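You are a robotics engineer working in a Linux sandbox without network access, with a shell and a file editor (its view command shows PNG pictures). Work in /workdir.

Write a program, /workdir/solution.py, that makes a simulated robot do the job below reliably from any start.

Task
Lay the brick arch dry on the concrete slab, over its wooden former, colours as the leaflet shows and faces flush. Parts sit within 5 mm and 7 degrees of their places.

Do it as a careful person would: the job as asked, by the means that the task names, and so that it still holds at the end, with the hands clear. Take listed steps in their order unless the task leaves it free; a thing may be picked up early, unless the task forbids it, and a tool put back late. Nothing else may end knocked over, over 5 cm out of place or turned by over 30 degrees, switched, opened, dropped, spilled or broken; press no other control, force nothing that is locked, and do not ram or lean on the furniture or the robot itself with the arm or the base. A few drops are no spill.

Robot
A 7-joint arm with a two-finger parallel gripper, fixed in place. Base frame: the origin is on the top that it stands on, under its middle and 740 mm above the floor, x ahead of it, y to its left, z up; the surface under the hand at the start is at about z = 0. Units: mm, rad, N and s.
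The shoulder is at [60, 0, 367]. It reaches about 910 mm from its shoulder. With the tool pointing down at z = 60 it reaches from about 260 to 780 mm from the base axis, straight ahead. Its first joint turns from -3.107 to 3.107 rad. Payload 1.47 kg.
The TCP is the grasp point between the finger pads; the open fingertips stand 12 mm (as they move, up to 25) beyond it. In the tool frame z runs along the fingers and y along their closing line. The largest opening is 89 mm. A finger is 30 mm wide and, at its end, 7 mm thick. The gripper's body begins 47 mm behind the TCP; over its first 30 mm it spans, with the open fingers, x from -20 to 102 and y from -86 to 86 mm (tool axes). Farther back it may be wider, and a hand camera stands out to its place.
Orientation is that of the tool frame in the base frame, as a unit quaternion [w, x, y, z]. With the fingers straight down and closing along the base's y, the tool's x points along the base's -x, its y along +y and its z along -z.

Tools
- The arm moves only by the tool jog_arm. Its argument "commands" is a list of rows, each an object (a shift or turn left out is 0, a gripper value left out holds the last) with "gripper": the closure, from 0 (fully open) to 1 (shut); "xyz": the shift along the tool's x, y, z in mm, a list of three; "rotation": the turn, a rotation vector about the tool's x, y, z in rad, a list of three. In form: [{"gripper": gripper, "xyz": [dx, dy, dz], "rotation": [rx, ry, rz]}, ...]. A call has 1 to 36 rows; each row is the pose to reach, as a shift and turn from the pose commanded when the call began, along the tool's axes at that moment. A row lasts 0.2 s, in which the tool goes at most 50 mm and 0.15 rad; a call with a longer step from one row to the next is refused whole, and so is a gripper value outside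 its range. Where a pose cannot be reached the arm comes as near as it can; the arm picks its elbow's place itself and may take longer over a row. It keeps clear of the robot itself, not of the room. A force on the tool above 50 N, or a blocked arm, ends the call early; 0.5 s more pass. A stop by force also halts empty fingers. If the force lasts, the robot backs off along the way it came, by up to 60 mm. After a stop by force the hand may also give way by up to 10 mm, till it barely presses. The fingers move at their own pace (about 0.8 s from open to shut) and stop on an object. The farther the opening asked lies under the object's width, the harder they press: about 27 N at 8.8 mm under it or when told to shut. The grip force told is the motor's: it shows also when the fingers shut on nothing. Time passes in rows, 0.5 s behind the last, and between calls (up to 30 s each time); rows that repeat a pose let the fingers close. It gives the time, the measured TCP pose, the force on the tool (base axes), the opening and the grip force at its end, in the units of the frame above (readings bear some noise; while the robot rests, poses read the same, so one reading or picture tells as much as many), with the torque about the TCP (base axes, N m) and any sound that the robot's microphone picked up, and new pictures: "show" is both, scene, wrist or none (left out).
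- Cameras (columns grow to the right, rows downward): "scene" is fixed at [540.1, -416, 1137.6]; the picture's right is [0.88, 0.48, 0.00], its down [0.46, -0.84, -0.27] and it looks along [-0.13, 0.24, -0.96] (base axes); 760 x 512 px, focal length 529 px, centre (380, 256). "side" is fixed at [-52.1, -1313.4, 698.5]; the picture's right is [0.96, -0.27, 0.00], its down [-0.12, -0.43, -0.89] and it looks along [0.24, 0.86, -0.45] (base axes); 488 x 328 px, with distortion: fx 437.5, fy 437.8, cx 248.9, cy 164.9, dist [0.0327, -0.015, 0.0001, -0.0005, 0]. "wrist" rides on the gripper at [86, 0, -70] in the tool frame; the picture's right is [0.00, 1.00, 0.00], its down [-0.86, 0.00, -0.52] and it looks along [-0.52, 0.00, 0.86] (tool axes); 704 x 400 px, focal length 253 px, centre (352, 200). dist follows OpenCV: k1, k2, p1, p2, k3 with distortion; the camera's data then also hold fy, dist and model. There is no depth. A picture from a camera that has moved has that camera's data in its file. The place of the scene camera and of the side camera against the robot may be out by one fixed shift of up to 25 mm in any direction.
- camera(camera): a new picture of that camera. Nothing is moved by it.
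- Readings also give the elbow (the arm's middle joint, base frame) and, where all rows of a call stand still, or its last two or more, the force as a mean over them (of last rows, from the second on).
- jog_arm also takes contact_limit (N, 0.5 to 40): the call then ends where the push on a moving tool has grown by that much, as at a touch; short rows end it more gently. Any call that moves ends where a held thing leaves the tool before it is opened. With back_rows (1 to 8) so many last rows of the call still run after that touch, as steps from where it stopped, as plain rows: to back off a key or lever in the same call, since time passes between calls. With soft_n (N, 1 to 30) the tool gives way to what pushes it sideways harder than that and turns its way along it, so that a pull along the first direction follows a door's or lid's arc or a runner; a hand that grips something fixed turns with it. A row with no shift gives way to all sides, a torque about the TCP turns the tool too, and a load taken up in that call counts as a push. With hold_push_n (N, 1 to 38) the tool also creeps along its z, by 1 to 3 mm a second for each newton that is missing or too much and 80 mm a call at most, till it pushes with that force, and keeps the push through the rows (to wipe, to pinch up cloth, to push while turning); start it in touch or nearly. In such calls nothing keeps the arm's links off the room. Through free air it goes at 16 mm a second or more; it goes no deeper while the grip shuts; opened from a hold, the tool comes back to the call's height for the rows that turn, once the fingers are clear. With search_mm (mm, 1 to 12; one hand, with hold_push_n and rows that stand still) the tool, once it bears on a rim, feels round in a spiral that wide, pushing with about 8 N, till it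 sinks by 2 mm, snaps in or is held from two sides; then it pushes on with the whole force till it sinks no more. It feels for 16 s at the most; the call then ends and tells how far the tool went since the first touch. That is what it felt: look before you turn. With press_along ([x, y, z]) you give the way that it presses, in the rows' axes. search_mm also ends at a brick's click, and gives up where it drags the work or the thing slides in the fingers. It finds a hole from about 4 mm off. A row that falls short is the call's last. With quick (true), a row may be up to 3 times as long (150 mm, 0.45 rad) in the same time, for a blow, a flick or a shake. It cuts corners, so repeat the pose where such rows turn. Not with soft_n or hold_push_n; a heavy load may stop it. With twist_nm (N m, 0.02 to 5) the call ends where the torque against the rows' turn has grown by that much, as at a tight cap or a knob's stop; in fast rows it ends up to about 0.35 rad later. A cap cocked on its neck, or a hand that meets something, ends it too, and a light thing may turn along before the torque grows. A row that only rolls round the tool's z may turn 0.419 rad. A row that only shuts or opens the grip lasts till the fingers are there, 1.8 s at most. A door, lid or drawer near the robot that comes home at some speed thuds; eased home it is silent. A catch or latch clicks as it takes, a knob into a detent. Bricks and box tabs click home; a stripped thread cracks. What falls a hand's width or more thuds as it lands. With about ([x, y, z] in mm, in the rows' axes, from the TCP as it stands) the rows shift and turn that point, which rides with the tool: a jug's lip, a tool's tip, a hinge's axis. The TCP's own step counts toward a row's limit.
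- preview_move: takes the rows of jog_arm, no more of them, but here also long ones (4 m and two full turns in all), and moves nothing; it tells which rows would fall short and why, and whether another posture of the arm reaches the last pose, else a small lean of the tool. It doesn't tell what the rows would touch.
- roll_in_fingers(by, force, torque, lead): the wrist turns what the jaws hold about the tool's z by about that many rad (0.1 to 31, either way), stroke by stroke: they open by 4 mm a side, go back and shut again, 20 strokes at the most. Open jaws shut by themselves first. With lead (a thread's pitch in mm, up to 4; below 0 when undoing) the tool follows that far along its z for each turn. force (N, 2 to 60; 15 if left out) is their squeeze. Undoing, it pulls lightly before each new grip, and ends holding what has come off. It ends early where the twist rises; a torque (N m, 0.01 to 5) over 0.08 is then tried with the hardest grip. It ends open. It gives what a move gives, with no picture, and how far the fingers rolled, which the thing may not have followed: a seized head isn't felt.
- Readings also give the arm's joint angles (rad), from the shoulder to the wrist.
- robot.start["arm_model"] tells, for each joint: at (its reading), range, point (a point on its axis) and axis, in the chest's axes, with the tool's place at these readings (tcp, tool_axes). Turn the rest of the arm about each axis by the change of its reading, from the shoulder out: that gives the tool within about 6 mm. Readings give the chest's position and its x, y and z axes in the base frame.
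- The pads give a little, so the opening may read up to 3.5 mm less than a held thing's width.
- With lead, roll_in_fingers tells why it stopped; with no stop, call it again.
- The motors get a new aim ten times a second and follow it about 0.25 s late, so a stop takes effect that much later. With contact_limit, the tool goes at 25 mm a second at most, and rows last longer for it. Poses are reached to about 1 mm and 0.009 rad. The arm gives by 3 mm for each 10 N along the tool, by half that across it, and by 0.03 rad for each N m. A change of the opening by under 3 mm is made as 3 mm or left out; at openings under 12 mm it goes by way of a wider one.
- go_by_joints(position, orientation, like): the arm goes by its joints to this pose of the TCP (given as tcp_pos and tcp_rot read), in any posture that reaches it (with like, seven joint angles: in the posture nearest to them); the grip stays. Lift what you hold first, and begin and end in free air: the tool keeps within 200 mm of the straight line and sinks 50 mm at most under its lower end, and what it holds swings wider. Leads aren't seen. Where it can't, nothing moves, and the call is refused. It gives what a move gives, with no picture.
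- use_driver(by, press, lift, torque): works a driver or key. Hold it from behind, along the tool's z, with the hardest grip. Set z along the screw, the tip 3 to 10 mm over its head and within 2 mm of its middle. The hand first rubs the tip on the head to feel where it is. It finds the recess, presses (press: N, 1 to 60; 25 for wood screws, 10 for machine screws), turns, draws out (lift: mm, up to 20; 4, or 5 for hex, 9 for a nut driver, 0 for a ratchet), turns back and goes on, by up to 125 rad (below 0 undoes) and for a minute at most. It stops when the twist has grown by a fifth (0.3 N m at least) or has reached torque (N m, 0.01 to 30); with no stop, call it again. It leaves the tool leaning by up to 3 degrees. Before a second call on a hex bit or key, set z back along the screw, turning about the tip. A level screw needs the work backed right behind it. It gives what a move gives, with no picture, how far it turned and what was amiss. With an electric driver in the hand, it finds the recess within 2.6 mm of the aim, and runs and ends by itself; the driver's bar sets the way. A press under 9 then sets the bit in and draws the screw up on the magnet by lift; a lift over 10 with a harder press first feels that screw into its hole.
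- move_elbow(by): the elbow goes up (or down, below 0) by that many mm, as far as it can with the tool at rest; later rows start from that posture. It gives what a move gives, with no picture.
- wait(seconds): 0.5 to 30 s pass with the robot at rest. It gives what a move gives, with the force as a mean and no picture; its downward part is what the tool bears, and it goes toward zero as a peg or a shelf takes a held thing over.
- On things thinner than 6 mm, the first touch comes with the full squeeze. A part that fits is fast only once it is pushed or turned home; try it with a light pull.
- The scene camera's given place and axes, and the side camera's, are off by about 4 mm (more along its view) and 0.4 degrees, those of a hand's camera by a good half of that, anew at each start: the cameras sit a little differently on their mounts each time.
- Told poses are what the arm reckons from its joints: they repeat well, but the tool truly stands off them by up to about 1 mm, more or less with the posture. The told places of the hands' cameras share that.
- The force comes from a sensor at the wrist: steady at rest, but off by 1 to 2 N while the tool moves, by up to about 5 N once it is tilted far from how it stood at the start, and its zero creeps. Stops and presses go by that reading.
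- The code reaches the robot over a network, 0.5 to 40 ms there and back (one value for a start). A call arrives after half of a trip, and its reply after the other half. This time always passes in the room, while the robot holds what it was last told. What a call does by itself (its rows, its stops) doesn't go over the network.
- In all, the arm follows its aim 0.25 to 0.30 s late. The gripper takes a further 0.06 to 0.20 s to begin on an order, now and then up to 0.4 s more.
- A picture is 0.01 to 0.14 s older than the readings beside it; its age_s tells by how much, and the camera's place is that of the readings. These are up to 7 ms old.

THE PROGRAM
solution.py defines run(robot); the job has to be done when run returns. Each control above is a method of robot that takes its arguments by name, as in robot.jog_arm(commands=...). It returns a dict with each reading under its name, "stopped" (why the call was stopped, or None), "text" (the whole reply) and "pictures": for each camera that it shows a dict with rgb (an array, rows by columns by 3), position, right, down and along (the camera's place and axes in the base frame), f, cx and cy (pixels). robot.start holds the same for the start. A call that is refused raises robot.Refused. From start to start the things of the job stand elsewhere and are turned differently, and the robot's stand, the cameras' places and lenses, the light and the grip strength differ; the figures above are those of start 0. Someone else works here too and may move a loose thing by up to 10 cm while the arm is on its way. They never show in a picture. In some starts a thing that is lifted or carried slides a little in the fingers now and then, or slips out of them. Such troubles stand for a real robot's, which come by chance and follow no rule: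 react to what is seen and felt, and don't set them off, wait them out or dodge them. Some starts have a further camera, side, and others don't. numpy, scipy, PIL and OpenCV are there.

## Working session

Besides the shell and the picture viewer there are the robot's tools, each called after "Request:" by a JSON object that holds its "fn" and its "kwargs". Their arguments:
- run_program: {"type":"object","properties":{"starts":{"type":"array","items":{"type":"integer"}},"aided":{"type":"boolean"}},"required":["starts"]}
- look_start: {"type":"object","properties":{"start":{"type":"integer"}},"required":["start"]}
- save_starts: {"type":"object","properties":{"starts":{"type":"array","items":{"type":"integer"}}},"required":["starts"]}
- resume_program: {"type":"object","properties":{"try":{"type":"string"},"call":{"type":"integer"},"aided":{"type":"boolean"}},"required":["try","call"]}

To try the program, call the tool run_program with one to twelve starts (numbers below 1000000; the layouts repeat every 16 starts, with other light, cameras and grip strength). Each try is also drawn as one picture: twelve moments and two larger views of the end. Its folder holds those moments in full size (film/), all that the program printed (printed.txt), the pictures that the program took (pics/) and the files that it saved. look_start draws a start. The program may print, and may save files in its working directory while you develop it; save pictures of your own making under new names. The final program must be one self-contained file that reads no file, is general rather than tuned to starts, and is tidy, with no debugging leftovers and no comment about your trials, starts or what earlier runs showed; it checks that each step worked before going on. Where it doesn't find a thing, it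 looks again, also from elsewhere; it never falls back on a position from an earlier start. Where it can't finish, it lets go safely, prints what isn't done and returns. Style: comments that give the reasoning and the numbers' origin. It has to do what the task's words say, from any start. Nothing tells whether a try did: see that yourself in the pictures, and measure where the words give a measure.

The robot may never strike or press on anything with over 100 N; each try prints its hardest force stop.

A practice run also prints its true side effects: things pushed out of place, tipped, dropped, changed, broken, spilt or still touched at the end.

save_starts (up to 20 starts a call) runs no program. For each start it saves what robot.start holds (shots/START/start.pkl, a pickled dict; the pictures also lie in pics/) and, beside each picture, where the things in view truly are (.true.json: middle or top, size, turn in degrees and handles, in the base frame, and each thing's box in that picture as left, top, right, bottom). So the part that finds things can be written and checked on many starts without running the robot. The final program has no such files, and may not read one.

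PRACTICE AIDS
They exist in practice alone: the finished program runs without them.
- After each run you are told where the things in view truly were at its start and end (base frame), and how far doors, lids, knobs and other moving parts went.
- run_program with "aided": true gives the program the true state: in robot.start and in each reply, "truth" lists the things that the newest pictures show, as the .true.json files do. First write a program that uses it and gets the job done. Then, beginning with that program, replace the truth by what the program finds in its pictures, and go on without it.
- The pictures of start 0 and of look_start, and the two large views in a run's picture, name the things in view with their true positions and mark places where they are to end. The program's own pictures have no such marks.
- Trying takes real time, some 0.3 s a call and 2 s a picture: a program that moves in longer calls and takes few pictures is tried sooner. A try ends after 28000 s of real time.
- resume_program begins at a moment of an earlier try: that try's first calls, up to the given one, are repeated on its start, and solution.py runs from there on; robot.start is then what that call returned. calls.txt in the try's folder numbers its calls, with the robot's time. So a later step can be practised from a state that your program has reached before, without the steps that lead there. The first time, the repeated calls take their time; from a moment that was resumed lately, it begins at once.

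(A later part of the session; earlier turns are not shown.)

Request:
{"fn": "run_program", "kwargs": {"starts": [704,705,706,707,708,709,711,712,714,716,717,719]}}

```text
start 704: the program ran to its end; ended at 781 s after 518 calls; force stops 0; side effects: none; picture: runs/021_start704/film.png
truly, at the start (base frame, mm): wooden former middle [22.0, -223.0, 87.0], turned 28.0 degrees; red straight brick middle [421.0, -181.0, 15.0], turned 173.0 degrees; red straight brick middle [549.0, -134.0, 15.0], turned -86.0 degrees; beige straight brick middle [252.0, -405.0, 15.0], turned -64.0 degrees; beige straight brick middle [625.0, -41.0, 15.0], turned 117.0 degrees; red straight brick middle [145.0, -539.0, 15.0], turned 143.0 degrees; red straight brick middle [689.0, 100.0, 15.0], turned 25.0 degrees; beige wedge brick middle [286.0, -284.0, 20.0], turned 14.0 degrees; beige wedge brick middle [585.0, 115.0, 20.0], turned 42.0 degrees; red wedge brick middle [171.0, -319.0, 20.0], turned 50.0 degrees; red wedge brick middle [644.0, 210.0, 20.0], turned 34.0 degrees; beige wedge brick middle [-45.0, -370.0, 33.0], turned -78.0 degrees; beige wedge brick middle [586.0, 306.0, 33.0], turned 108.0 degrees; red wedge brick middle [339.0, 93.0, 33.0], turned 160.0 degrees; red wedge brick middle [408.0, 173.0, 33.0], turned -48.0 degrees; grey keystone middle [512.0, 153.0, 42.0], turned 148.0 degrees
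truly, at the end (base frame, mm): wooden former middle [364.0, -68.0, 109.0], turned 45.0 degrees; red straight brick middle [278.0, -154.0, 37.0], turned 45.0 degrees; red straight brick middle [451.0, 19.0, 37.0], turned 45.0 degrees; beige straight brick middle [278.0, -153.0, 67.0], turned -135.0 degrees; beige straight brick middle [450.0, 19.0, 67.0], turned -135.0 degrees; red straight brick middle [278.0, -153.0, 97.0], turned 45.0 degrees; red straight brick middle [450.0, 18.0, 97.0], turned 45.0 degrees; beige wedge brick middle [281.0, -151.0, 132.0], turned 45.0 degrees; beige wedge brick middle [447.0, 14.0, 132.0], turned 45.0 degrees; red wedge brick middle [292.0, -140.0, 170.0], turned 45.0 degrees; red wedge brick middle [437.0, 5.0, 171.0], turned 45.0 degrees; beige wedge brick middle [310.0, -122.0, 202.0], turned -135.0 degrees; beige wedge brick middle [418.0, -14.0, 202.0], turned -135.0 degrees; red wedge brick middle [335.0, -97.0, 222.0], turned -135.0 degrees; red wedge brick middle [393.0, -38.0, 222.0], turned 45.0 degrees; grey keystone middle [364.0, -68.0, 239.0], turned 45.0 degrees
The arch is laid.

start 705: the program ran to its end; ended at 632 s after 456 calls; force stops 0; side effects: none; picture: runs/021_start705/film.png
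truly, at the start (base frame, mm): wooden former middle [197.0, -271.0, 87.0], turned 84.0 degrees; red straight brick middle [510.0, 138.0, 15.0], turned -74.0 degrees; red straight brick middle [419.0, 160.0, 15.0], turned -62.0 degrees; beige straight brick middle [458.0, 23.0, 15.0], turned 64.0 degrees; beige straight brick middle [477.0, 393.0, 15.0], turned -82.0 degrees; red straight brick middle [462.0, -167.0, 15.0], turned -68.0 degrees; red straight brick middle [438.0, 256.0, 15.0], turned -33.0 degrees; beige wedge brick middle [315.0, -133.0, 20.0], turned 85.0 degrees; beige wedge brick middle [299.0, 403.0, 20.0], turned 73.0 degrees; red wedge brick middle [302.0, -262.0, 20.0], turned 106.0 degrees; red wedge brick middle [297.0, 510.0, 20.0], turned 57.0 degrees; beige wedge brick middle [476.0, -291.0, 33.0], turned -60.0 degrees; beige wedge brick middle [393.0, 477.0, 33.0], turned 148.0 degrees; red wedge brick middle [197.0, 511.0, 33.0], turned 25.0 degrees; red wedge brick middle [177.0, 424.0, 33.0], turned 84.0 degrees; grey keystone middle [170.0, 337.0, 42.0], turned 73.0 degrees
truly, at the end (base frame, mm): wooden former middle [305.0, 110.0, 109.0], turned -90.0 degrees; red straight brick middle [305.0, 232.0, 97.0], turned 90.0 degrees; red straight brick middle [305.0, -12.0, 37.0], turned -90.0 degrees; beige straight brick middle [305.0, -12.0, 67.0], turned 90.0 degrees; beige straight brick middle [305.0, 232.0, 67.0], turned -90.0 degrees; red straight brick middle [305.0, -11.0, 97.0], turned -90.0 degrees; red straight brick middle [305.0, 231.0, 37.0], turned 90.0 degrees; beige wedge brick middle [305.0, -8.0, 132.0], turned 90.0 degrees; beige wedge brick middle [306.0, 227.0, 132.0], turned 90.0 degrees; red wedge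 brick middle [304.0, 7.0, 170.0], turned 90.0 degrees; red wedge brick middle [305.0, 213.0, 170.0], turned 90.0 degrees; beige wedge brick middle [305.0, 33.0, 202.0], turned 90.0 degrees; beige wedge brick middle [306.0, 187.0, 202.0], turned -90.0 degrees; red wedge brick middle [305.0, 151.0, 222.0], turned -90.0 degrees; red wedge brick middle [305.0, 69.0, 222.0], turned -90.0 degrees; grey keystone middle [305.0, 111.0, 239.0], turned 90.0 degrees
The arch is laid.

start 706: the program ran to its end; ended at 899 s after 643 calls; force stops 0; side effects: none; picture: runs/021_start706/film.png
truly, at the start (base frame, mm): wooden former middle [75.0, -212.0, 87.0], turned -24.0 degrees; red straight brick middle [490.0, 121.0, 15.0], turned -125.0 degrees; red straight brick middle [487.0, 217.0, 15.0], turned -83.0 degrees; beige straight brick middle [491.0, 18.0, 15.0], turned 9.0 degrees; beige straight brick middle [449.0, 325.0, 15.0], turned 105.0 degrees; red straight brick middle [410.0, -100.0, 15.0], turned 153.0 degrees; red straight brick middle [423.0, 420.0, 15.0], turned 108.0 degrees; beige wedge brick middle [220.0, -115.0, 20.0], turned 79.0 degrees; beige wedge brick middle [272.0, 406.0, 20.0], turned 110.0 degrees; red wedge brick middle [320.0, -173.0, 20.0], turned 76.0 degrees; red wedge brick middle [269.0, 534.0, 20.0], turned 58.0 degrees; beige wedge brick middle [402.0, -215.0, 33.0], turned 90.0 degrees; beige wedge brick middle [392.0, 228.0, 33.0], turned -23.0 degrees; red wedge brick middle [177.0, 350.0, 33.0], turned -165.0 degrees; red wedge brick middle [268.0, 714.0, 33.0], turned -152.0 degrees; grey keystone middle [440.0, 601.0, 42.0], turned 54.0 degrees
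truly, at the end (base frame, mm): wooden former middle [305.0, 159.0, 109.0], turned 90.0 degrees; red straight brick middle [305.0, 39.0, 37.0], turned 90.0 degrees; red straight brick middle [305.0, 39.0, 97.0], turned -90.0 degrees; beige straight brick middle [305.0, 38.0, 67.0], turned -90.0 degrees; beige straight brick middle [306.0, 279.0, 67.0], turned 90.0 degrees; red straight brick middle [305.0, 281.0, 97.0], turned 90.0 degrees; red straight brick middle [306.0, 279.0, 37.0], turned -90.0 degrees; beige wedge brick middle [306.0, 83.0, 202.0], turned 90.0 degrees; beige wedge brick middle [305.0, 277.0, 132.0], turned 90.0 degrees; red wedge brick middle [305.0, 118.0, 223.0], turned 90.0 degrees; red wedge brick middle [306.0, 263.0, 171.0], turned 90.0 degrees; beige wedge brick middle [307.0, 236.0, 202.0], turned -90.0 degrees; beige wedge brick middle [306.0, 43.0, 132.0], turned 90.0 degrees; red wedge brick middle [307.0, 57.0, 171.0], turned 90.0 degrees; red wedge brick middle [306.0, 199.0, 223.0], turned -90.0 degrees; grey keystone middle [307.0, 159.0, 239.0], turned -90.0 degrees
The arch is laid.

start 707: the program ran to its end; ended at 674 s after 459 calls; force stops 0; side effects: none; picture: runs/021_start707/film.png
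truly, at the start (base frame, mm): wooden former middle [163.0, -195.0, 87.0], turned 40.0 degrees; red straight brick middle [445.0, -152.0, 15.0], turned -48.0 degrees; red straight brick middle [509.0, -49.0, 15.0], turned -141.0 degrees; beige straight brick middle [433.0, -270.0, 15.0], turned 156.0 degrees; beige straight brick middle [650.0, 54.0, 15.0], turned 151.0 degrees; red straight brick middle [298.0, -279.0, 15.0], turned -135.0 degrees; red straight brick middle [615.0, -103.0, 15.0], turned 47.0 degrees; beige wedge brick middle [258.0, -204.0, 20.0], turned 43.0 degrees; beige wedge brick middle [564.0, 215.0, 20.0], turned 78.0 degrees; red wedge brick middle [201.0, -329.0, 20.0], turned 30.0 degrees; red wedge brick middle [674.0, 260.0, 20.0], turned 37.0 degrees; beige wedge brick middle [280.0, -409.0, 33.0], turned -19.0 degrees; beige wedge brick middle [797.0, 203.0, 33.0], turned 48.0 degrees; red wedge brick middle [330.0, 119.0, 33.0], turned -55.0 degrees; red wedge brick middle [384.0, 195.0, 33.0], turned 142.0 degrees; grey keystone middle [793.0, 87.0, 42.0], turned -114.0 degrees
truly, at the end (base frame, mm): wooden former middle [434.0, 3.0, 109.0], turned -135.0 degrees; red straight brick middle [350.0, -82.0, 37.0], turned -135.0 degrees; red straight brick middle [349.0, -82.0, 97.0], turned 45.0 degrees; beige straight brick middle [349.0, -82.0, 67.0], turned 45.0 degrees; beige straight brick middle [521.0, 89.0, 67.0], turned -135.0 degrees; red straight brick middle [522.0, 91.0, 97.0], turned -135.0 degrees; red straight brick middle [522.0, 91.0, 37.0], turned -135.0 degrees; beige wedge brick middle [351.0, -79.0, 132.0], turned 45.0 degrees; beige wedge brick middle [518.0, 88.0, 132.0], turned 45.0 degrees; red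 wedge brick middle [362.0, -69.0, 170.0], turned 45.0 degrees; red wedge brick middle [507.0, 76.0, 170.0], turned 45.0 degrees; beige wedge brick middle [380.0, -51.0, 202.0], turned 45.0 degrees; beige wedge brick middle [488.0, 58.0, 201.0], turned 45.0 degrees; red wedge brick middle [464.0, 33.0, 222.0], turned 45.0 degrees; red wedge brick middle [405.0, -25.0, 223.0], turned -135.0 degrees; grey keystone middle [436.0, 5.0, 239.0], turned 45.0 degrees
The arch is laid.

start 708: the program ran to its end; ended at 788 s after 541 calls; force stops 0; side effects: none; picture: runs/021_start708/film.png
truly, at the start (base frame, mm): wooden former middle [211.0, -198.0, 50.0], turned 43.0 degrees; red straight brick middle [575.0, -74.0, 15.0], turned 51.0 degrees; red straight brick middle [430.0, -204.0, 15.0], turned 103.0 degrees; beige straight brick middle [312.0, 64.0, 15.0], turned 45.0 degrees; beige straight brick middle [697.0, -11.0, 15.0], turned 131.0 degrees; red straight brick middle [196.0, -366.0, 15.0], turned -148.0 degrees; red straight brick middle [758.0, 70.0, 15.0], turned -2.0 degrees; beige wedge brick middle [304.0, -231.0, 20.0], turned 57.0 degrees; beige wedge brick middle [587.0, 222.0, 20.0], turned 50.0 degrees; red wedge brick middle [143.0, -305.0, 20.0], turned 48.0 degrees; red wedge brick middle [688.0, 334.0, 20.0], turned 60.0 degrees; beige wedge brick middle [260.0, -446.0, 33.0], turned 172.0 degrees; beige wedge brick middle [695.0, 150.0, 33.0], turned 12.0 degrees; red wedge brick middle [529.0, 306.0, 33.0], turned -148.0 degrees; red wedge brick middle [318.0, 177.0, 33.0], turned 176.0 degrees; grey keystone middle [696.0, 468.0, 42.0], turned -47.0 degrees
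truly, at the end (base frame, mm): wooden former middle [435.0, 3.0, 109.0], turned 45.0 degrees; red straight brick middle [522.0, 90.0, 97.0], turned 45.0 degrees; red straight brick middle [350.0, -83.0, 37.0], turned 45.0 degrees; beige straight brick middle [349.0, -83.0, 67.0], turned 45.0 degrees; beige straight brick middle [522.0, 89.0, 67.0], turned -134.0 degrees; red straight brick middle [350.0, -82.0, 97.0], turned -135.0 degrees; red straight brick middle [521.0, 88.0, 37.0], turned -135.0 degrees; beige wedge brick middle [519.0, 87.0, 132.0], turned -135.0 degrees; beige wedge brick middle [381.0, -51.0, 202.0], turned 45.0 degrees; red wedge brick middle [508.0, 75.0, 170.0], turned -135.0 degrees; red wedge brick middle [363.0, -70.0, 171.0], turned -135.0 degrees; beige wedge brick middle [352.0, -79.0, 132.0], turned -135.0 degrees; beige wedge brick middle [489.0, 57.0, 201.0], turned 45.0 degrees; red wedge brick middle [406.0, -26.0, 223.0], turned -135.0 degrees; red wedge brick middle [464.0, 32.0, 222.0], turned -135.0 degrees; grey keystone middle [436.0, 2.0, 239.0], turned -135.0 degrees
The arch is laid.

start 709: the program ran to its end; ended at 1087 s after 778 calls; force stops 0; side effects: none; picture: runs/021_start709/film.png
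truly, at the start (base frame, mm): wooden former middle [67.0, -205.0, 87.0], turned 38.0 degrees; red straight brick middle [703.0, -6.0, 15.0], turned 172.0 degrees; red straight brick middle [370.0, -282.0, 15.0], turned 53.0 degrees; beige straight brick middle [509.0, -174.0, 15.0], turned -111.0 degrees; beige straight brick middle [593.0, -97.0, 15.0], turned 159.0 degrees; red straight brick middle [278.0, -383.0, 15.0], turned 179.0 degrees; red straight brick middle [351.0, 104.0, 15.0], turned 83.0 degrees; beige wedge brick middle [195.0, -249.0, 20.0], turned 37.0 degrees; beige wedge brick middle [521.0, 124.0, 20.0], turned 15.0 degrees; red wedge brick middle [77.0, -346.0, 20.0], turned 80.0 degrees; red wedge brick middle [608.0, 243.0, 20.0], turned 72.0 degrees; beige wedge brick middle [196.0, -465.0, 33.0], turned 109.0 degrees; beige wedge brick middle [802.0, 172.0, 33.0], turned 89.0 degrees; red wedge brick middle [762.0, 320.0, 33.0], turned 113.0 degrees; red wedge brick middle [682.0, 106.0, 33.0], turned -48.0 degrees; grey keystone middle [566.0, 18.0, 42.0], turned 151.0 degrees
truly, at the end (base frame, mm): wooden former middle [364.0, -68.0, 109.0], turned -135.0 degrees; red straight brick middle [450.0, 19.0, 97.0], turned 45.0 degrees; red straight brick middle [279.0, -153.0, 37.0], turned 45.0 degrees; beige straight brick middle [451.0, 19.0, 67.0], turned 45.0 degrees; beige straight brick middle [278.0, -154.0, 67.0], turned -135.0 degrees; red straight brick middle [278.0, -154.0, 97.0], turned 45.0 degrees; red straight brick middle [451.0, 19.0, 37.0], turned 45.0 degrees; beige wedge brick middle [448.0, 16.0, 132.0], turned -135.0 degrees; beige wedge brick middle [281.0, -152.0, 132.0], turned -135.0 degrees; red wedge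 brick middle [292.0, -141.0, 170.0], turned 45.0 degrees; red wedge brick middle [437.0, 5.0, 170.0], turned 45.0 degrees; beige wedge brick middle [310.0, -122.0, 201.0], turned -135.0 degrees; beige wedge brick middle [419.0, -14.0, 201.0], turned 45.0 degrees; red wedge brick middle [336.0, -96.0, 223.0], turned 45.0 degrees; red wedge brick middle [394.0, -39.0, 222.0], turned 46.0 degrees; grey keystone middle [365.0, -67.0, 239.0], turned -134.0 degrees
The arch is laid.

start 711: the program ran to its end; ended at 760 s after 513 calls; force stops 0; side effects: none; picture: runs/021_start711/film.png
truly, at the start (base frame, mm): wooden former middle [194.0, -248.0, 87.0], turned -73.0 degrees; red straight brick middle [204.0, 213.0, 15.0], turned -166.0 degrees; red straight brick middle [103.0, 252.0, 15.0], turned -167.0 degrees; beige straight brick middle [436.0, 147.0, 15.0], turned -103.0 degrees; beige straight brick middle [423.0, 616.0, 15.0], turned 26.0 degrees; red straight brick middle [477.0, -47.0, 15.0], turned 173.0 degrees; red straight brick middle [205.0, 458.0, 15.0], turned -69.0 degrees; beige wedge brick middle [257.0, -60.0, 20.0], turned 106.0 degrees; beige wedge brick middle [435.0, 388.0, 20.0], turned 69.0 degrees; red wedge brick middle [416.0, -200.0, 20.0], turned 94.0 degrees; red wedge brick middle [331.0, 578.0, 20.0], turned 91.0 degrees; beige wedge brick middle [384.0, -76.0, 33.0], turned 106.0 degrees; beige wedge brick middle [354.0, 411.0, 33.0], turned -98.0 degrees; red wedge brick middle [404.0, 490.0, 33.0], turned 86.0 degrees; red wedge brick middle [494.0, 498.0, 33.0], turned -111.0 degrees; grey keystone middle [396.0, 713.0, 42.0], turned 2.0 degrees
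truly, at the end (base frame, mm): wooden former middle [305.0, 210.0, 109.0], turned -90.0 degrees; red straight brick middle [304.0, 88.0, 97.0], turned 90.0 degrees; red straight brick middle [304.0, 332.0, 97.0], turned 91.0 degrees; beige straight brick middle [305.0, 332.0, 67.0], turned 90.0 degrees; beige straight brick middle [306.0, 89.0, 67.0], turned 90.0 degrees; red straight brick middle [305.0, 88.0, 37.0], turned 90.0 degrees; red straight brick middle [306.0, 331.0, 37.0], turned 90.0 degrees; beige wedge brick middle [305.0, 328.0, 132.0], turned -90.0 degrees; beige wedge brick middle [305.0, 134.0, 202.0], turned -90.0 degrees; red wedge brick middle [305.0, 107.0, 170.0], turned 90.0 degrees; red wedge brick middle [305.0, 313.0, 170.0], turned 90.0 degrees; beige wedge brick middle [305.0, 92.0, 132.0], turned -90.0 degrees; beige wedge brick middle [305.0, 287.0, 202.0], turned 90.0 degrees; red wedge brick middle [304.0, 251.0, 222.0], turned -91.0 degrees; red wedge brick middle [305.0, 169.0, 223.0], turned 90.0 degrees; grey keystone middle [305.0, 210.0, 239.0], turned -90.0 degrees
The arch is laid.

start 712: the program ran to its end; ended at 790 s after 543 calls; force stops 0; side effects: none; picture: runs/021_start712/film.png
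truly, at the start (base frame, mm): wooden former middle [216.0, -206.0, 87.0], turned -92.0 degrees; red straight brick middle [471.0, 183.0, 15.0], turned 99.0 degrees; red straight brick middle [453.0, 332.0, 15.0], turned 78.0 degrees; beige straight brick middle [420.0, 34.0, 15.0], turned 173.0 degrees; beige straight brick middle [506.0, 685.0, 15.0], turned 96.0 degrees; red straight brick middle [452.0, -105.0, 15.0], turned 129.0 degrees; red straight brick middle [210.0, 472.0, 15.0], turned 21.0 degrees; beige wedge brick middle [206.0, 33.0, 20.0], turned 84.0 degrees; beige wedge brick middle [349.0, 489.0, 20.0], turned 54.0 degrees; red wedge brick middle [322.0, -122.0, 20.0], turned 102.0 degrees; red wedge brick middle [373.0, 608.0, 20.0], turned 92.0 degrees; beige wedge brick middle [392.0, 114.0, 33.0], turned 21.0 degrees; beige wedge brick middle [454.0, 502.0, 33.0], turned -123.0 degrees; red wedge brick middle [154.0, 265.0, 33.0], turned 78.0 degrees; red wedge brick middle [412.0, 726.0, 33.0], turned -172.0 degrees; grey keystone middle [213.0, 615.0, 42.0], turned 98.0 degrees
truly, at the end (base frame, mm): wooden former middle [306.0, 210.0, 109.0], turned -90.0 degrees; red straight brick middle [306.0, 88.0, 37.0], turned -90.0 degrees; red straight brick middle [306.0, 331.0, 37.0], turned -90.0 degrees; beige straight brick middle [307.0, 331.0, 67.0], turned -90.0 degrees; beige straight brick middle [306.0, 89.0, 67.0], turned 90.0 degrees; red straight brick middle [306.0, 89.0, 97.0], turned 90.0 degrees; red straight brick middle [305.0, 331.0, 97.0], turned 91.0 degrees; beige wedge brick middle [307.0, 93.0, 132.0], turned 90.0 degrees; beige wedge brick middle [306.0, 327.0, 132.0], turned 90.0 degrees; red wedge brick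 middle [306.0, 312.0, 171.0], turned -90.0 degrees; red wedge brick middle [306.0, 107.0, 170.0], turned -90.0 degrees; beige wedge brick middle [307.0, 286.0, 202.0], turned -90.0 degrees; beige wedge brick middle [307.0, 134.0, 202.0], turned 90.0 degrees; red wedge brick middle [307.0, 250.0, 223.0], turned -90.0 degrees; red wedge brick middle [307.0, 169.0, 222.0], turned 90.0 degrees; grey keystone middle [307.0, 209.0, 239.0], turned -90.0 degrees
The arch is laid.

start 714: the program ran to its end; ended at 864 s after 610 calls; force stops 0; side effects: none; picture: runs/021_start714/film.png
truly, at the start (base frame, mm): wooden former middle [84.0, -223.0, 87.0], turned 38.0 degrees; red straight brick middle [395.0, -181.0, 15.0], turned 108.0 degrees; red straight brick middle [357.0, 86.0, 15.0], turned 131.0 degrees; beige straight brick middle [541.0, -123.0, 15.0], turned 127.0 degrees; beige straight brick middle [350.0, -328.0, 15.0], turned 174.0 degrees; red straight brick middle [199.0, -397.0, 15.0], turned 168.0 degrees; red straight brick middle [668.0, -35.0, 15.0], turned -16.0 degrees; beige wedge brick middle [219.0, -279.0, 20.0], turned 32.0 degrees; beige wedge brick middle [489.0, 197.0, 20.0], turned 61.0 degrees; red wedge brick middle [113.0, -351.0, 20.0], turned 65.0 degrees; red wedge brick middle [722.0, 147.0, 20.0], turned 30.0 degrees; beige wedge brick middle [156.0, -505.0, 33.0], turned 162.0 degrees; beige wedge brick middle [794.0, 96.0, 33.0], turned -171.0 degrees; red wedge brick middle [554.0, 99.0, 33.0], turned -158.0 degrees; red wedge brick middle [567.0, 288.0, 33.0], turned 68.0 degrees; grey keystone middle [710.0, 257.0, 42.0], turned -53.0 degrees
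truly, at the end (base frame, mm): wooden former middle [364.0, -68.0, 109.0], turned 45.0 degrees; red straight brick middle [280.0, -154.0, 37.0], turned 45.0 degrees; red straight brick middle [450.0, 20.0, 37.0], turned 45.0 degrees; beige straight brick middle [450.0, 19.0, 67.0], turned -135.0 degrees; beige straight brick middle [279.0, -153.0, 67.0], turned -135.0 degrees; red straight brick middle [279.0, -152.0, 97.0], turned 45.0 degrees; red straight brick middle [450.0, 18.0, 97.0], turned 45.0 degrees; beige wedge brick middle [282.0, -150.0, 132.0], turned 45.0 degrees; beige wedge brick middle [447.0, 16.0, 132.0], turned 45.0 degrees; red wedge brick middle [436.0, 6.0, 170.0], turned -135.0 degrees; red wedge brick middle [336.0, -96.0, 223.0], turned -135.0 degrees; beige wedge brick middle [311.0, -122.0, 202.0], turned -135.0 degrees; beige wedge brick middle [418.0, -13.0, 201.0], turned -135.0 degrees; red wedge brick middle [291.0, -140.0, 171.0], turned 45.0 degrees; red wedge brick middle [393.0, -39.0, 222.0], turned -135.0 degrees; grey keystone middle [365.0, -67.0, 239.0], turned 45.0 degrees
The arch is laid.

start 716: the program ran to its end; ended at 756 s after 536 calls; force stops 0; side effects: none; picture: runs/021_start716/film.png
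truly, at the start (base frame, mm): wooden former middle [163.0, -233.0, 87.0], turned -75.0 degrees; red straight brick middle [485.0, 44.0, 15.0], turned 78.0 degrees; red straight brick middle [469.0, 186.0, 15.0], turned -139.0 degrees; beige straight brick middle [487.0, -88.0, 15.0], turned -95.0 degrees; beige straight brick middle [439.0, 391.0, 15.0], turned 115.0 degrees; red straight brick middle [432.0, -337.0, 15.0], turned -98.0 degrees; red straight brick middle [491.0, 572.0, 15.0], turned -82.0 degrees; beige wedge brick middle [361.0, -177.0, 20.0], turned 101.0 degrees; beige wedge brick middle [268.0, 338.0, 20.0], turned 87.0 degrees; red wedge brick middle [282.0, -288.0, 20.0], turned 63.0 degrees; red wedge brick middle [354.0, 496.0, 20.0], turned 91.0 degrees; beige wedge brick middle [486.0, -195.0, 33.0], turned 40.0 degrees; beige wedge brick middle [331.0, 650.0, 33.0], turned 30.0 degrees; red wedge brick middle [172.0, 512.0, 33.0], turned -166.0 degrees; red wedge brick middle [202.0, 651.0, 33.0], turned -123.0 degrees; grey keystone middle [186.0, 379.0, 42.0], turned -27.0 degrees
truly, at the end (base frame, mm): wooden former middle [305.0, 109.0, 109.0], turned -90.0 degrees; red straight brick middle [305.0, -13.0, 37.0], turned 90.0 degrees; red straight brick middle [305.0, 231.0, 37.0], turned -90.0 degrees; beige straight brick middle [305.0, -13.0, 67.0], turned 90.0 degrees; beige straight brick middle [305.0, 231.0, 67.0], turned 90.0 degrees; red straight brick middle [305.0, -12.0, 97.0], turned 90.0 degrees; red straight brick middle [305.0, 232.0, 97.0], turned 90.0 degrees; beige wedge brick middle [306.0, 227.0, 132.0], turned -90.0 degrees; beige wedge brick middle [306.0, 33.0, 201.0], turned -90.0 degrees; red wedge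 brick middle [306.0, 7.0, 170.0], turned 90.0 degrees; red wedge brick middle [306.0, 212.0, 170.0], turned 90.0 degrees; beige wedge brick middle [305.0, -9.0, 132.0], turned -90.0 degrees; beige wedge brick middle [305.0, 186.0, 202.0], turned -90.0 degrees; red wedge brick middle [306.0, 151.0, 222.0], turned -90.0 degrees; red wedge brick middle [305.0, 68.0, 222.0], turned 90.0 degrees; grey keystone middle [305.0, 108.0, 239.0], turned -90.0 degrees
The arch is laid.

start 717: the program ran to its end; ended at 831 s after 579 calls; force stops 0; side effects: none; picture: runs/021_start717/film.png
truly, at the start (base frame, mm): wooden former middle [390.0, -156.0, 87.0], turned -139.0 degrees; red straight brick middle [514.0, -156.0, 15.0], turned 127.0 degrees; red straight brick middle [412.0, 162.0, 15.0], turned 94.0 degrees; beige straight brick middle [448.0, -244.0, 15.0], turned 176.0 degrees; beige straight brick middle [613.0, -31.0, 15.0], turned 88.0 degrees; red straight brick middle [101.0, -417.0, 15.0], turned 127.0 degrees; red straight brick middle [762.0, 407.0, 15.0], turned -73.0 degrees; beige wedge brick middle [210.0, -113.0, 20.0], turned 69.0 degrees; beige wedge brick middle [641.0, 95.0, 20.0], turned 66.0 degrees; red wedge brick middle [146.0, -263.0, 20.0], turned 61.0 degrees; red wedge brick middle [705.0, 331.0, 20.0], turned 43.0 degrees; beige wedge brick middle [307.0, -340.0, 33.0], turned 79.0 degrees; beige wedge brick middle [503.0, 210.0, 33.0], turned 89.0 degrees; red wedge brick middle [533.0, 310.0, 33.0], turned 118.0 degrees; red wedge brick middle [670.0, 212.0, 33.0], turned -80.0 degrees; grey keystone middle [775.0, 199.0, 42.0], turned -136.0 degrees
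truly, at the end (base frame, mm): wooden former middle [435.0, 4.0, 109.0], turned -135.0 degrees; red straight brick middle [349.0, -82.0, 37.0], turned 45.0 degrees; red straight brick middle [349.0, -80.0, 97.0], turned 45.0 degrees; beige straight brick middle [349.0, -83.0, 67.0], turned 45.0 degrees; beige straight brick middle [520.0, 89.0, 67.0], turned 45.0 degrees; red straight brick middle [520.0, 90.0, 37.0], turned -135.0 degrees; red straight brick middle [521.0, 90.0, 97.0], turned 45.0 degrees; beige wedge brick middle [353.0, -79.0, 132.0], turned 45.0 degrees; beige wedge brick middle [518.0, 87.0, 132.0], turned 45.0 degrees; red wedge brick middle [362.0, -70.0, 171.0], turned 45.0 degrees; red wedge brick middle [508.0, 76.0, 170.0], turned 45.0 degrees; beige wedge brick middle [381.0, -51.0, 201.0], turned -135.0 degrees; beige wedge brick middle [489.0, 58.0, 202.0], turned -135.0 degrees; red wedge brick middle [406.0, -26.0, 222.0], turned 45.0 degrees; red wedge brick middle [463.0, 31.0, 223.0], turned 45.0 degrees; grey keystone middle [434.0, 2.0, 239.0], turned 45.0 degrees
The arch is laid.

start 719: the program ran to its end; ended at 751 s after 519 calls; force stops 0; side effects: none; picture: runs/021_start719/film.png
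truly, at the start (base frame, mm): wooden former middle [150.0, -479.0, 87.0], turned 26.0 degrees; red straight brick middle [405.0, -174.0, 15.0], turned -78.0 degrees; red straight brick middle [528.0, -161.0, 15.0], turned -82.0 degrees; beige straight brick middle [310.0, -303.0, 15.0], turned -56.0 degrees; beige straight brick middle [611.0, -32.0, 15.0], turned -2.0 degrees; red straight brick middle [273.0, -391.0, 15.0], turned 28.0 degrees; red straight brick middle [664.0, 58.0, 15.0], turned -47.0 degrees; beige wedge brick middle [136.0, -236.0, 20.0], turned 74.0 degrees; beige wedge brick middle [571.0, 128.0, 20.0], turned 27.0 degrees; red wedge brick middle [118.0, -369.0, 20.0], turned 45.0 degrees; red wedge brick middle [714.0, 170.0, 20.0], turned 73.0 degrees; beige wedge brick middle [-57.0, -287.0, 33.0], turned -75.0 degrees; beige wedge brick middle [716.0, -14.0, 33.0], turned -41.0 degrees; red wedge brick middle [474.0, 233.0, 33.0], turned -98.0 degrees; red wedge brick middle [804.0, 145.0, 33.0], turned 47.0 degrees; grey keystone middle [616.0, 270.0, 42.0], turned 10.0 degrees
truly, at the end (base frame, mm): wooden former middle [364.0, -68.0, 109.0], turned -135.0 degrees; red straight brick middle [278.0, -155.0, 37.0], turned -135.0 degrees; red straight brick middle [451.0, 18.0, 37.0], turned 45.0 degrees; beige straight brick middle [450.0, 18.0, 67.0], turned 45.0 degrees; beige straight brick middle [278.0, -154.0, 67.0], turned -135.0 degrees; red straight brick middle [278.0, -154.0, 97.0], turned -135.0 degrees; red straight brick middle [451.0, 18.0, 97.0], turned 45.0 degrees; beige wedge brick middle [282.0, -150.0, 132.0], turned 45.0 degrees; beige wedge brick middle [448.0, 16.0, 132.0], turned 45.0 degrees; red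 wedge brick middle [437.0, 4.0, 170.0], turned -135.0 degrees; red wedge brick middle [335.0, -98.0, 222.0], turned -135.0 degrees; beige wedge brick middle [311.0, -123.0, 202.0], turned -135.0 degrees; beige wedge brick middle [419.0, -14.0, 202.0], turned 45.0 degrees; red wedge brick middle [292.0, -142.0, 171.0], turned -135.0 degrees; red wedge brick middle [393.0, -40.0, 223.0], turned 45.0 degrees; grey keystone middle [364.0, -69.0, 239.0], turned -135.0 degrees
The arch is laid.
```

```bash
cd /workdir; cp solution.py v/solution_021.py; for d in runs/021_*; do echo "$d: $(grep -c MOVE $d/log.txt) moves; $(grep -o 'DROPPED\|NO ROUTE\|outcome blocked\|outcome slid\|no way\|MISHAP\|cannot put\|doubt\|gone\|REFUSED\|preview\|ARCH' $d/log.txt | sort | uniq -c | tr -s ' \n' ' ')"; done; cat dev/drops.py; cat dev/summ.py
```

```text
runs/021_start704: 19 moves;  2 ARCH 1 DROPPED 1 MISHAP 1 NO ROUTE 1 REFUSED 1 gone 1 outcome slid 
runs/021_start705: 17 moves;  1 ARCH 1 MISHAP 1 gone 
runs/021_start706: 22 moves;  3 ARCH 3 DROPPED 1 outcome blocked 1 outcome slid 
runs/021_start707: 17 moves;  1 ARCH 
runs/021_start708: 20 moves;  2 ARCH 1 DROPPED 1 MISHAP 1 gone 
runs/021_start709: 27 moves;  8 ARCH 4 DROPPED 2 REFUSED 2 outcome slid 
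runs/021_start711: 19 moves;  1 ARCH 1 REFUSED 
runs/021_start712: 20 moves;  2 ARCH 1 DROPPED 1 outcome slid 
runs/021_start714: 22 moves;  2 ARCH 2 DROPPED 1 MISHAP 1 NO ROUTE 1 REFUSED 1 cannot put 2 gone 3 outcome slid 
runs/021_start716: 18 moves;  1 ARCH 1 REFUSED 
runs/021_start717: 21 moves;  4 ARCH 3 DROPPED 1 NO ROUTE 
runs/021_start719: 18 moves;  1 ARCH 1 MISHAP 3 gone 1 outcome slid 
# drops.py globs: every drop, where it was in the slab's frame, and where the part was next seen
from pt import *
import re
num=lambda s:np.array([float(x) for x in re.findall(r'-?\d+\.?\d*',s)])
rows=[]
for a in sys.argv[1:]:
  for f in sorted(glob.glob(f'/workdir/runs/{a}/log.txt')):
    run=f[14:-8]
    if not os.path.exists(f[:-7]+'world.pkl'): continue
    w=world(run); L=open(f).read().splitlines(); states=sorted(int(os.path.basename(p)[5:-4]) for p in glob.glob(f[:-7]+'state*.pkl'))
    inj=None; t=0
    sgn=np.sign(w.slab.T[:3,1]@(w.slab.centre-SHOULDER))
    for l in L:
        x=l.split()
        if x[0]=='jog': t=float(x[2] if x[1]=='swing' else x[1])
        if x[0]=='MOVE': k=x[1]; inj=None; name=' '.join(x[2:4]); src=num(l[l.index('['):])[:3]
        if x[0]=='INJECT': inj=num(l)
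        if x[0]=='DROPPED':
            p=inj if inj is not None else num(l); b=[s for s in states if s<=t]; n=[s for s in states if s>t]
            if not b: continue
            A=world(run,f'state{b[-1]}'); nm=f'state{n[0]}' if n else 'last'
            if not os.path.exists(f[:-7]+nm+'.pkl'): continue
            B=world(run,nm); me=min(A.parts,key=lambda q:np.linalg.norm(q.centre-src)); rest=[q for q in A.parts if q is not me]
            new=[q for q in B.parts if q.kind is me.kind and q.colour==me.colour and min([np.linalg.norm(q.centre-r.centre) for r in rest if r.kind is q.kind and r.colour==q.colour]+[99])>15]
            loc=place(inverse(w.slab.T),p); near=min(np.linalg.norm((r.centre-p)[:2]) for r in rest if not w.on_slab(r)) if any(not w.on_slab(r) for r in rest) else 999
            d=min([np.linalg.norm((q.centre-p)[:2]) for q in new],default=-1)
            rows.append((abs(loc[0]),loc[1]*sgn,p[2],near,inside_table(w.table,p),d,len(A.parts)-len(B.parts),run,k,name,'I' if inj is not None else 'N'))
zone=lambda r:'arch' if r[0]<170 and abs(r[1])<45 else 'slab' if r[0]<215 and abs(r[1])<95 else 'brick' if r[3]<60 else 'table'
for z in('table','brick','slab','arch'):
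    print(z,' '.join(f'{r[10]}{r[9].split()[1][0]}{r[2]:.0f}:{"LOST" if r[5]<0 else round(r[5])}'+(f'({r[1]:.0f})' if z=='slab' else '') for r in sorted(rows,key=lambda r:r[2]) if zone(r)==z))
# summ.py glob: the unusual events of each try
import sys,glob,re,os
for run in sorted(glob.glob('/workdir/runs/'+sys.argv[1]),key=lambda r:(r.split('_start')[0],int(r.split('_start')[1]))):
    if not os.path.exists(run+'/log.txt'): continue
    L=open(run+'/log.txt').read().splitlines(); ev=[]; k='-'; t=0; laid=[]; arch=''
    for l in L:
        w=l.split()
        if not w: continue
        if w[0]=='jog': t=w[2] if w[1]=='swing' else w[1]
        tag=None
        if w[0]=='MOVE': k=w[1]; n=locals().get('n',0)+1
        elif w[0] in('MISHAP','INJECT','doubt','gone','cannot','NO','REFUSED','preview','no'): tag=w[0]
        elif w[0]=='outcome' and w[1]!='seated': tag=w[1]
        elif w[0]=='found' and (w[1]!='16' or k!='-'): tag='found'+w[1]
        elif w[0]=='ARCH': arch=l; tag='ARCH'
        elif w[0]=='LAID' and w[1]=='[]': tag='aside'
        elif w[0]=='held':
            v=[float(x) for x in re.findall(r'-?\d+\.?\d*',l)]
            if max(map(abs,v[:6]))>2.5: tag=f'slide({max(map(abs,v[:3])):.0f}mm,{max(map(abs,v[3:6])):.0f}d,m{v[6]})'
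        if 'passed its limit' in l and w[0]=='jog': tag='FORCE'
        if tag: ev.append(f'{k}@{float(t):.0f}:{tag}')
    e=[[float(x) for x in p.split(',')] for p in re.findall(r'\[([\d., ]+)\]',arch)]
    st=[float(l.split()[1]) for l in L if l.split()[:1] in(['start'],['end'])]
    print(run[14:],'moves',sum(l.startswith('MOVE') for l in L),'real',round((st[-1]-st[0])%10000),'worst',e and (max(x[0] for x in e),max(x[-1] for x in e)),' '.join(ev[:int(sys.argv[2]) if len(sys.argv)>2 else 14]),len(ev))
```

View /workdir/runs/021_start709/film.png

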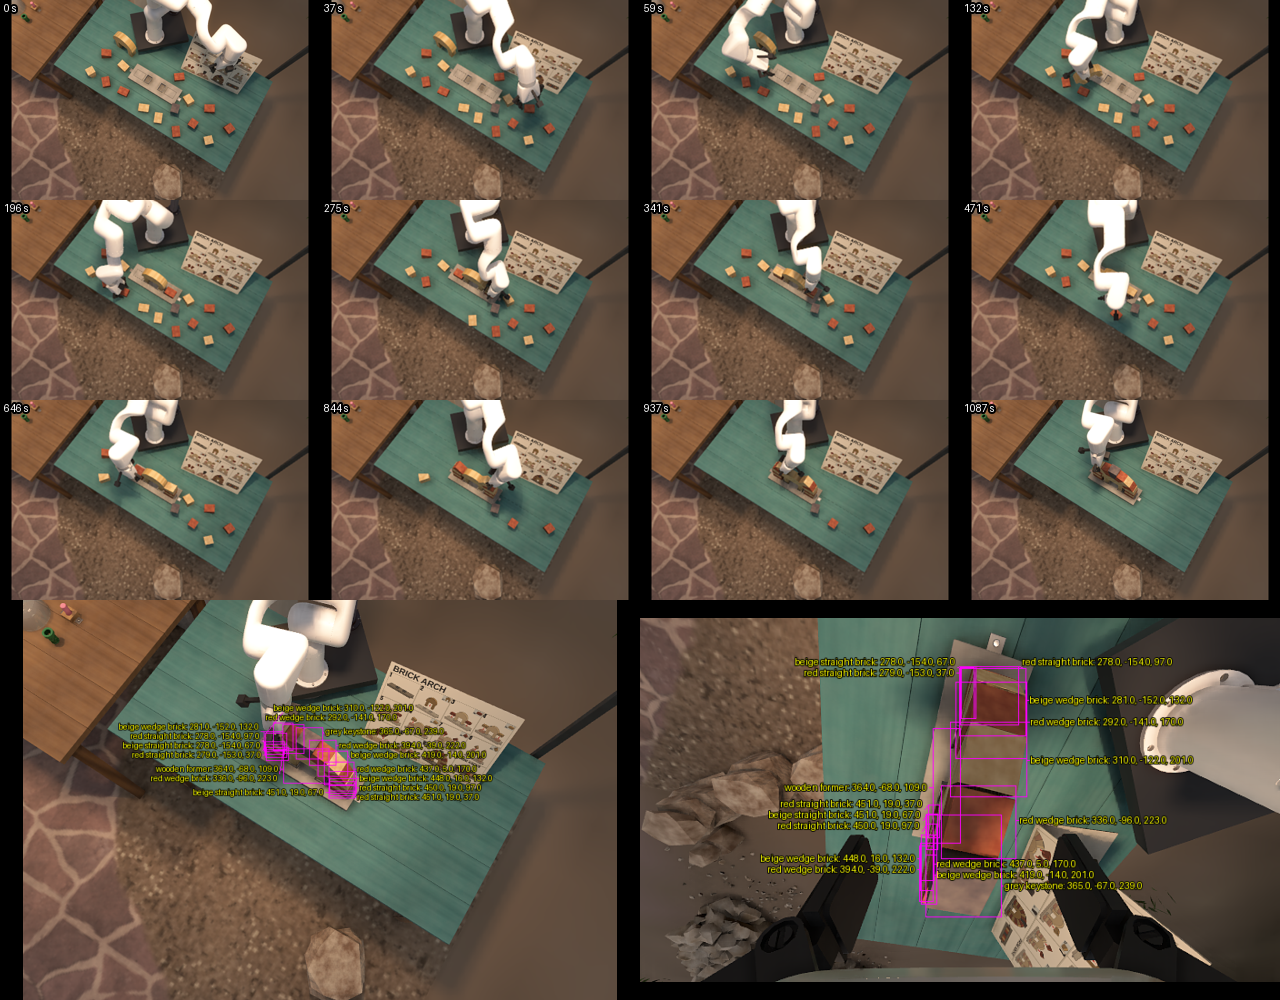

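```bash
cd /workdir/dev; python3 summ.py '021*' 24; grep -h -A3 REFUSED ../runs/021_start7{09,11,16}/log.txt | cut -c1-200; grep -i refus ../runs/021_start7{09,11,16}/calls.txt | cut -c1-300
```

```text
021_start704 moves 19 real 923 worst (2.5, 1.3) 0@110:REFUSED 0@130:NO 0@148:aside 2@236:MISHAP 2@239:gone 2@239:found16 3@299:slid 7@451:found16 7@451:ARCH 15@781:ARCH 10
021_start705 moves 17 real 795 worst (2.1, 1.6) 6@314:MISHAP 6@317:gone 6@317:found16 15@632:ARCH 4
021_start706 moves 22 real 1032 worst (2.7, 2.7) 0@118:slide(33mm,3d,m0.94) 0@142:blocked 0@166:aside 0@188:ARCH 6@432:found16 6@452:slide(3mm,0d,m0.97) 6@456:slid 6@460:slide(5mm,1d,m0.96) 11@641:found16 11@641:ARCH 12@710:aside 12@748:found16 15@900:ARCH 13
021_start707 moves 17 real 842 worst (2.3, 1.5) 6@329:aside 15@674:ARCH 2
021_start708 moves 20 real 940 worst (2.0, 4.6) 4@246:MISHAP 4@249:gone 4@249:found16 8@434:found16 8@434:ARCH 8@459:slide(6mm,5d,m0.96) 12@609:aside 15@735:aside 15@788:ARCH 9
021_start709 moves 27 real 1183 worst (2.8, 2.2) 0@117:REFUSED 3@248:found16 3@248:ARCH 5@352:ARCH 5@380:aside 5@393:ARCH 5@433:ARCH 5@464:aside 5@477:ARCH 6@528:slide(8mm,0d,m0.94) 6@535:slid 7@585:found16 7@585:ARCH 8@659:found16 8@659:ARCH 11@784:REFUSED 11@808:aside 11@828:slide(5mm,6d,m0.93) 11@829:slide(3mm,3d,m0.82) 11@830:slid 12@880:aside 12@912:found16 12@932:slide(7mm,0d,m0.93) 14@1009:aside 25
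021_start711 moves 19 real 908 worst (2.4, 2.2) 0@121:aside 0@143:slide(3mm,0d,m0.89) 0@155:aside 4@321:REFUSED 4@336:slide(5mm,0d,m0.9) 4@348:aside 15@760:ARCH 7
021_start712 moves 20 real 944 worst (2.0, 1.3) 0@126:found16 0@126:ARCH 0@157:aside 2@255:slide(21mm,0d,m0.93) 4@350:aside 4@372:slide(4mm,1d,m0.94) 10@569:slide(6mm,2d,m0.98) 13@666:slid 14@709:aside 14@728:slide(5mm,0d,m0.93) 15@790:ARCH 11
021_start714 moves 22 real 989 worst (2.3, 2.5) 0@98:REFUSED 0@126:slid 0@131:slide(6mm,4d,m0.96) 0@136:slid 1@178:slid 4@270:gone 4@270:found15 4@319:found16 6@367:MISHAP 6@370:gone 6@370:found16 9@480:NO 9@501:found16 10@573:found16 10@573:ARCH 11@624:slide(11mm,13d,m0.67) 11@624:cannot 11@643:aside 13@729:slide(6mm,1d,m0.96) 14@774:aside 15@864:ARCH 21
021_start716 moves 18 real 890 worst (3.3, 2.1) 8@392:REFUSED 11@482:found15 11@487:found15 11@539:found16 12@608:aside 15@756:ARCH 6
021_start717 moves 21 real 948 worst (2.5, 1.7) 0@116:aside 4@290:found16 4@290:ARCH 6@418:found16 6@418:ARCH 12@635:slide(6mm,0d,m0.9) 13@658:NO 13@678:found16 13@678:ARCH 14@747:aside 15@831:ARCH 11
021_start719 moves 18 real 906 worst (2.2, 2.3) 0@122:slide(7mm,0d,m0.85) 1@156:slide(3mm,0d,m0.97) 2@182:MISHAP 2@185:gone 2@185:found16 7@365:slide(4mm,2d,m0.88) 13@556:gone 13@556:found15 13@602:found16 14@633:aside 14@641:gone 14@641:found15 14@689:found16 15@717:slid 15@752:ARCH 15
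  REFUSED [-1.62 -0.85 -0.05  2.83  0.09  1.28 -2.35] [-1.15 -0.22  0.    2.41  0.03  1.07 -0.81]
    jog 124.8 36 [ 145.1 -293.   287.9] err [ 0.44 -0.29 -1.1 ] 2.01 F [ 0.1  0.1 -3.9] w 44.1 elb 45 
    jog 129.1 18 [ 213.  -325.5  274.7] err [ 0.65  0.01 -0.31] 5.9 F [-0.3 -0.4 -3.6] w 44.1 elb 39 
    jog swing 130.8 [ 283.6 -285.9  278.9] err [ 0.61 -0.21  0.24] 1.2 jerr 0.01 w 44.1 
--
  REFUSED [ 0.21  0.99  0.06  1.09 -0.2   0.73 -2.76] [0.31 0.74 0.   1.4  0.23 1.28 0.6 ]
    jog 791.6 36 [670.2 201.8 164.8] err [0.52 0.46 0.83] 4.81 F [-1.  -0.3 -2.8] w 52.5 elb 33 
    jog 795.9 18 [592.4 221.6 174.5] err [-0.02 -0.35 -0.49] 4.22 F [-0.8 -0.2 -3.3] w 52.5 elb 52 
  held [ 0.98 -0.36 -0.02] [ 0.19 -0.27 -0.  ] match 0.96
--
  REFUSED [ 1.13  1.12 -0.07  0.9   0.25  0.8   2.65] [ 1.22  0.72  0.    1.54 -0.2   0.65  0.46]
    jog 328.9 36 [342.2 656.  170.2] err [-0.33 -0.54 -0.08] 3.74 F [ 0.6 -0.1 -3. ] w 58.5 elb 21 
    jog 332.5 15 [312.7 630.8 174.9] err [ 0.33  0.18 -0.15] 3.66 F [ 0.7 -0.4 -3.3] w 58.5 elb 37 
    jog swing 336.0 [201.2 510.5 175.2] err [0.22 0.45 0.18] 7.1 jerr 0.06 w 58.5 
--
  REFUSED [-0.72  0.24  0.04  2.33  1.1   0.78 -2.28] [-0.59 -0.12  0.    2.76  0.67  1.05  0.48]
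    jog 399.4 36 [368.  -78.1 171.3] err [-0.06  0.14 -0.89] 5.06 F [-0.7  0.  -2.4] w 49.9 elb 0 
    jog 403.2 16 [305.2 -31.8 169.5] err [ 0.23 -0.15  0.04] 3.73 F [-0.9 -0.1 -2.3] w 49.9 elb 1 
  held [0.38 0.2  1.19] [-0.18  1.89  0.14] match 0.97
```

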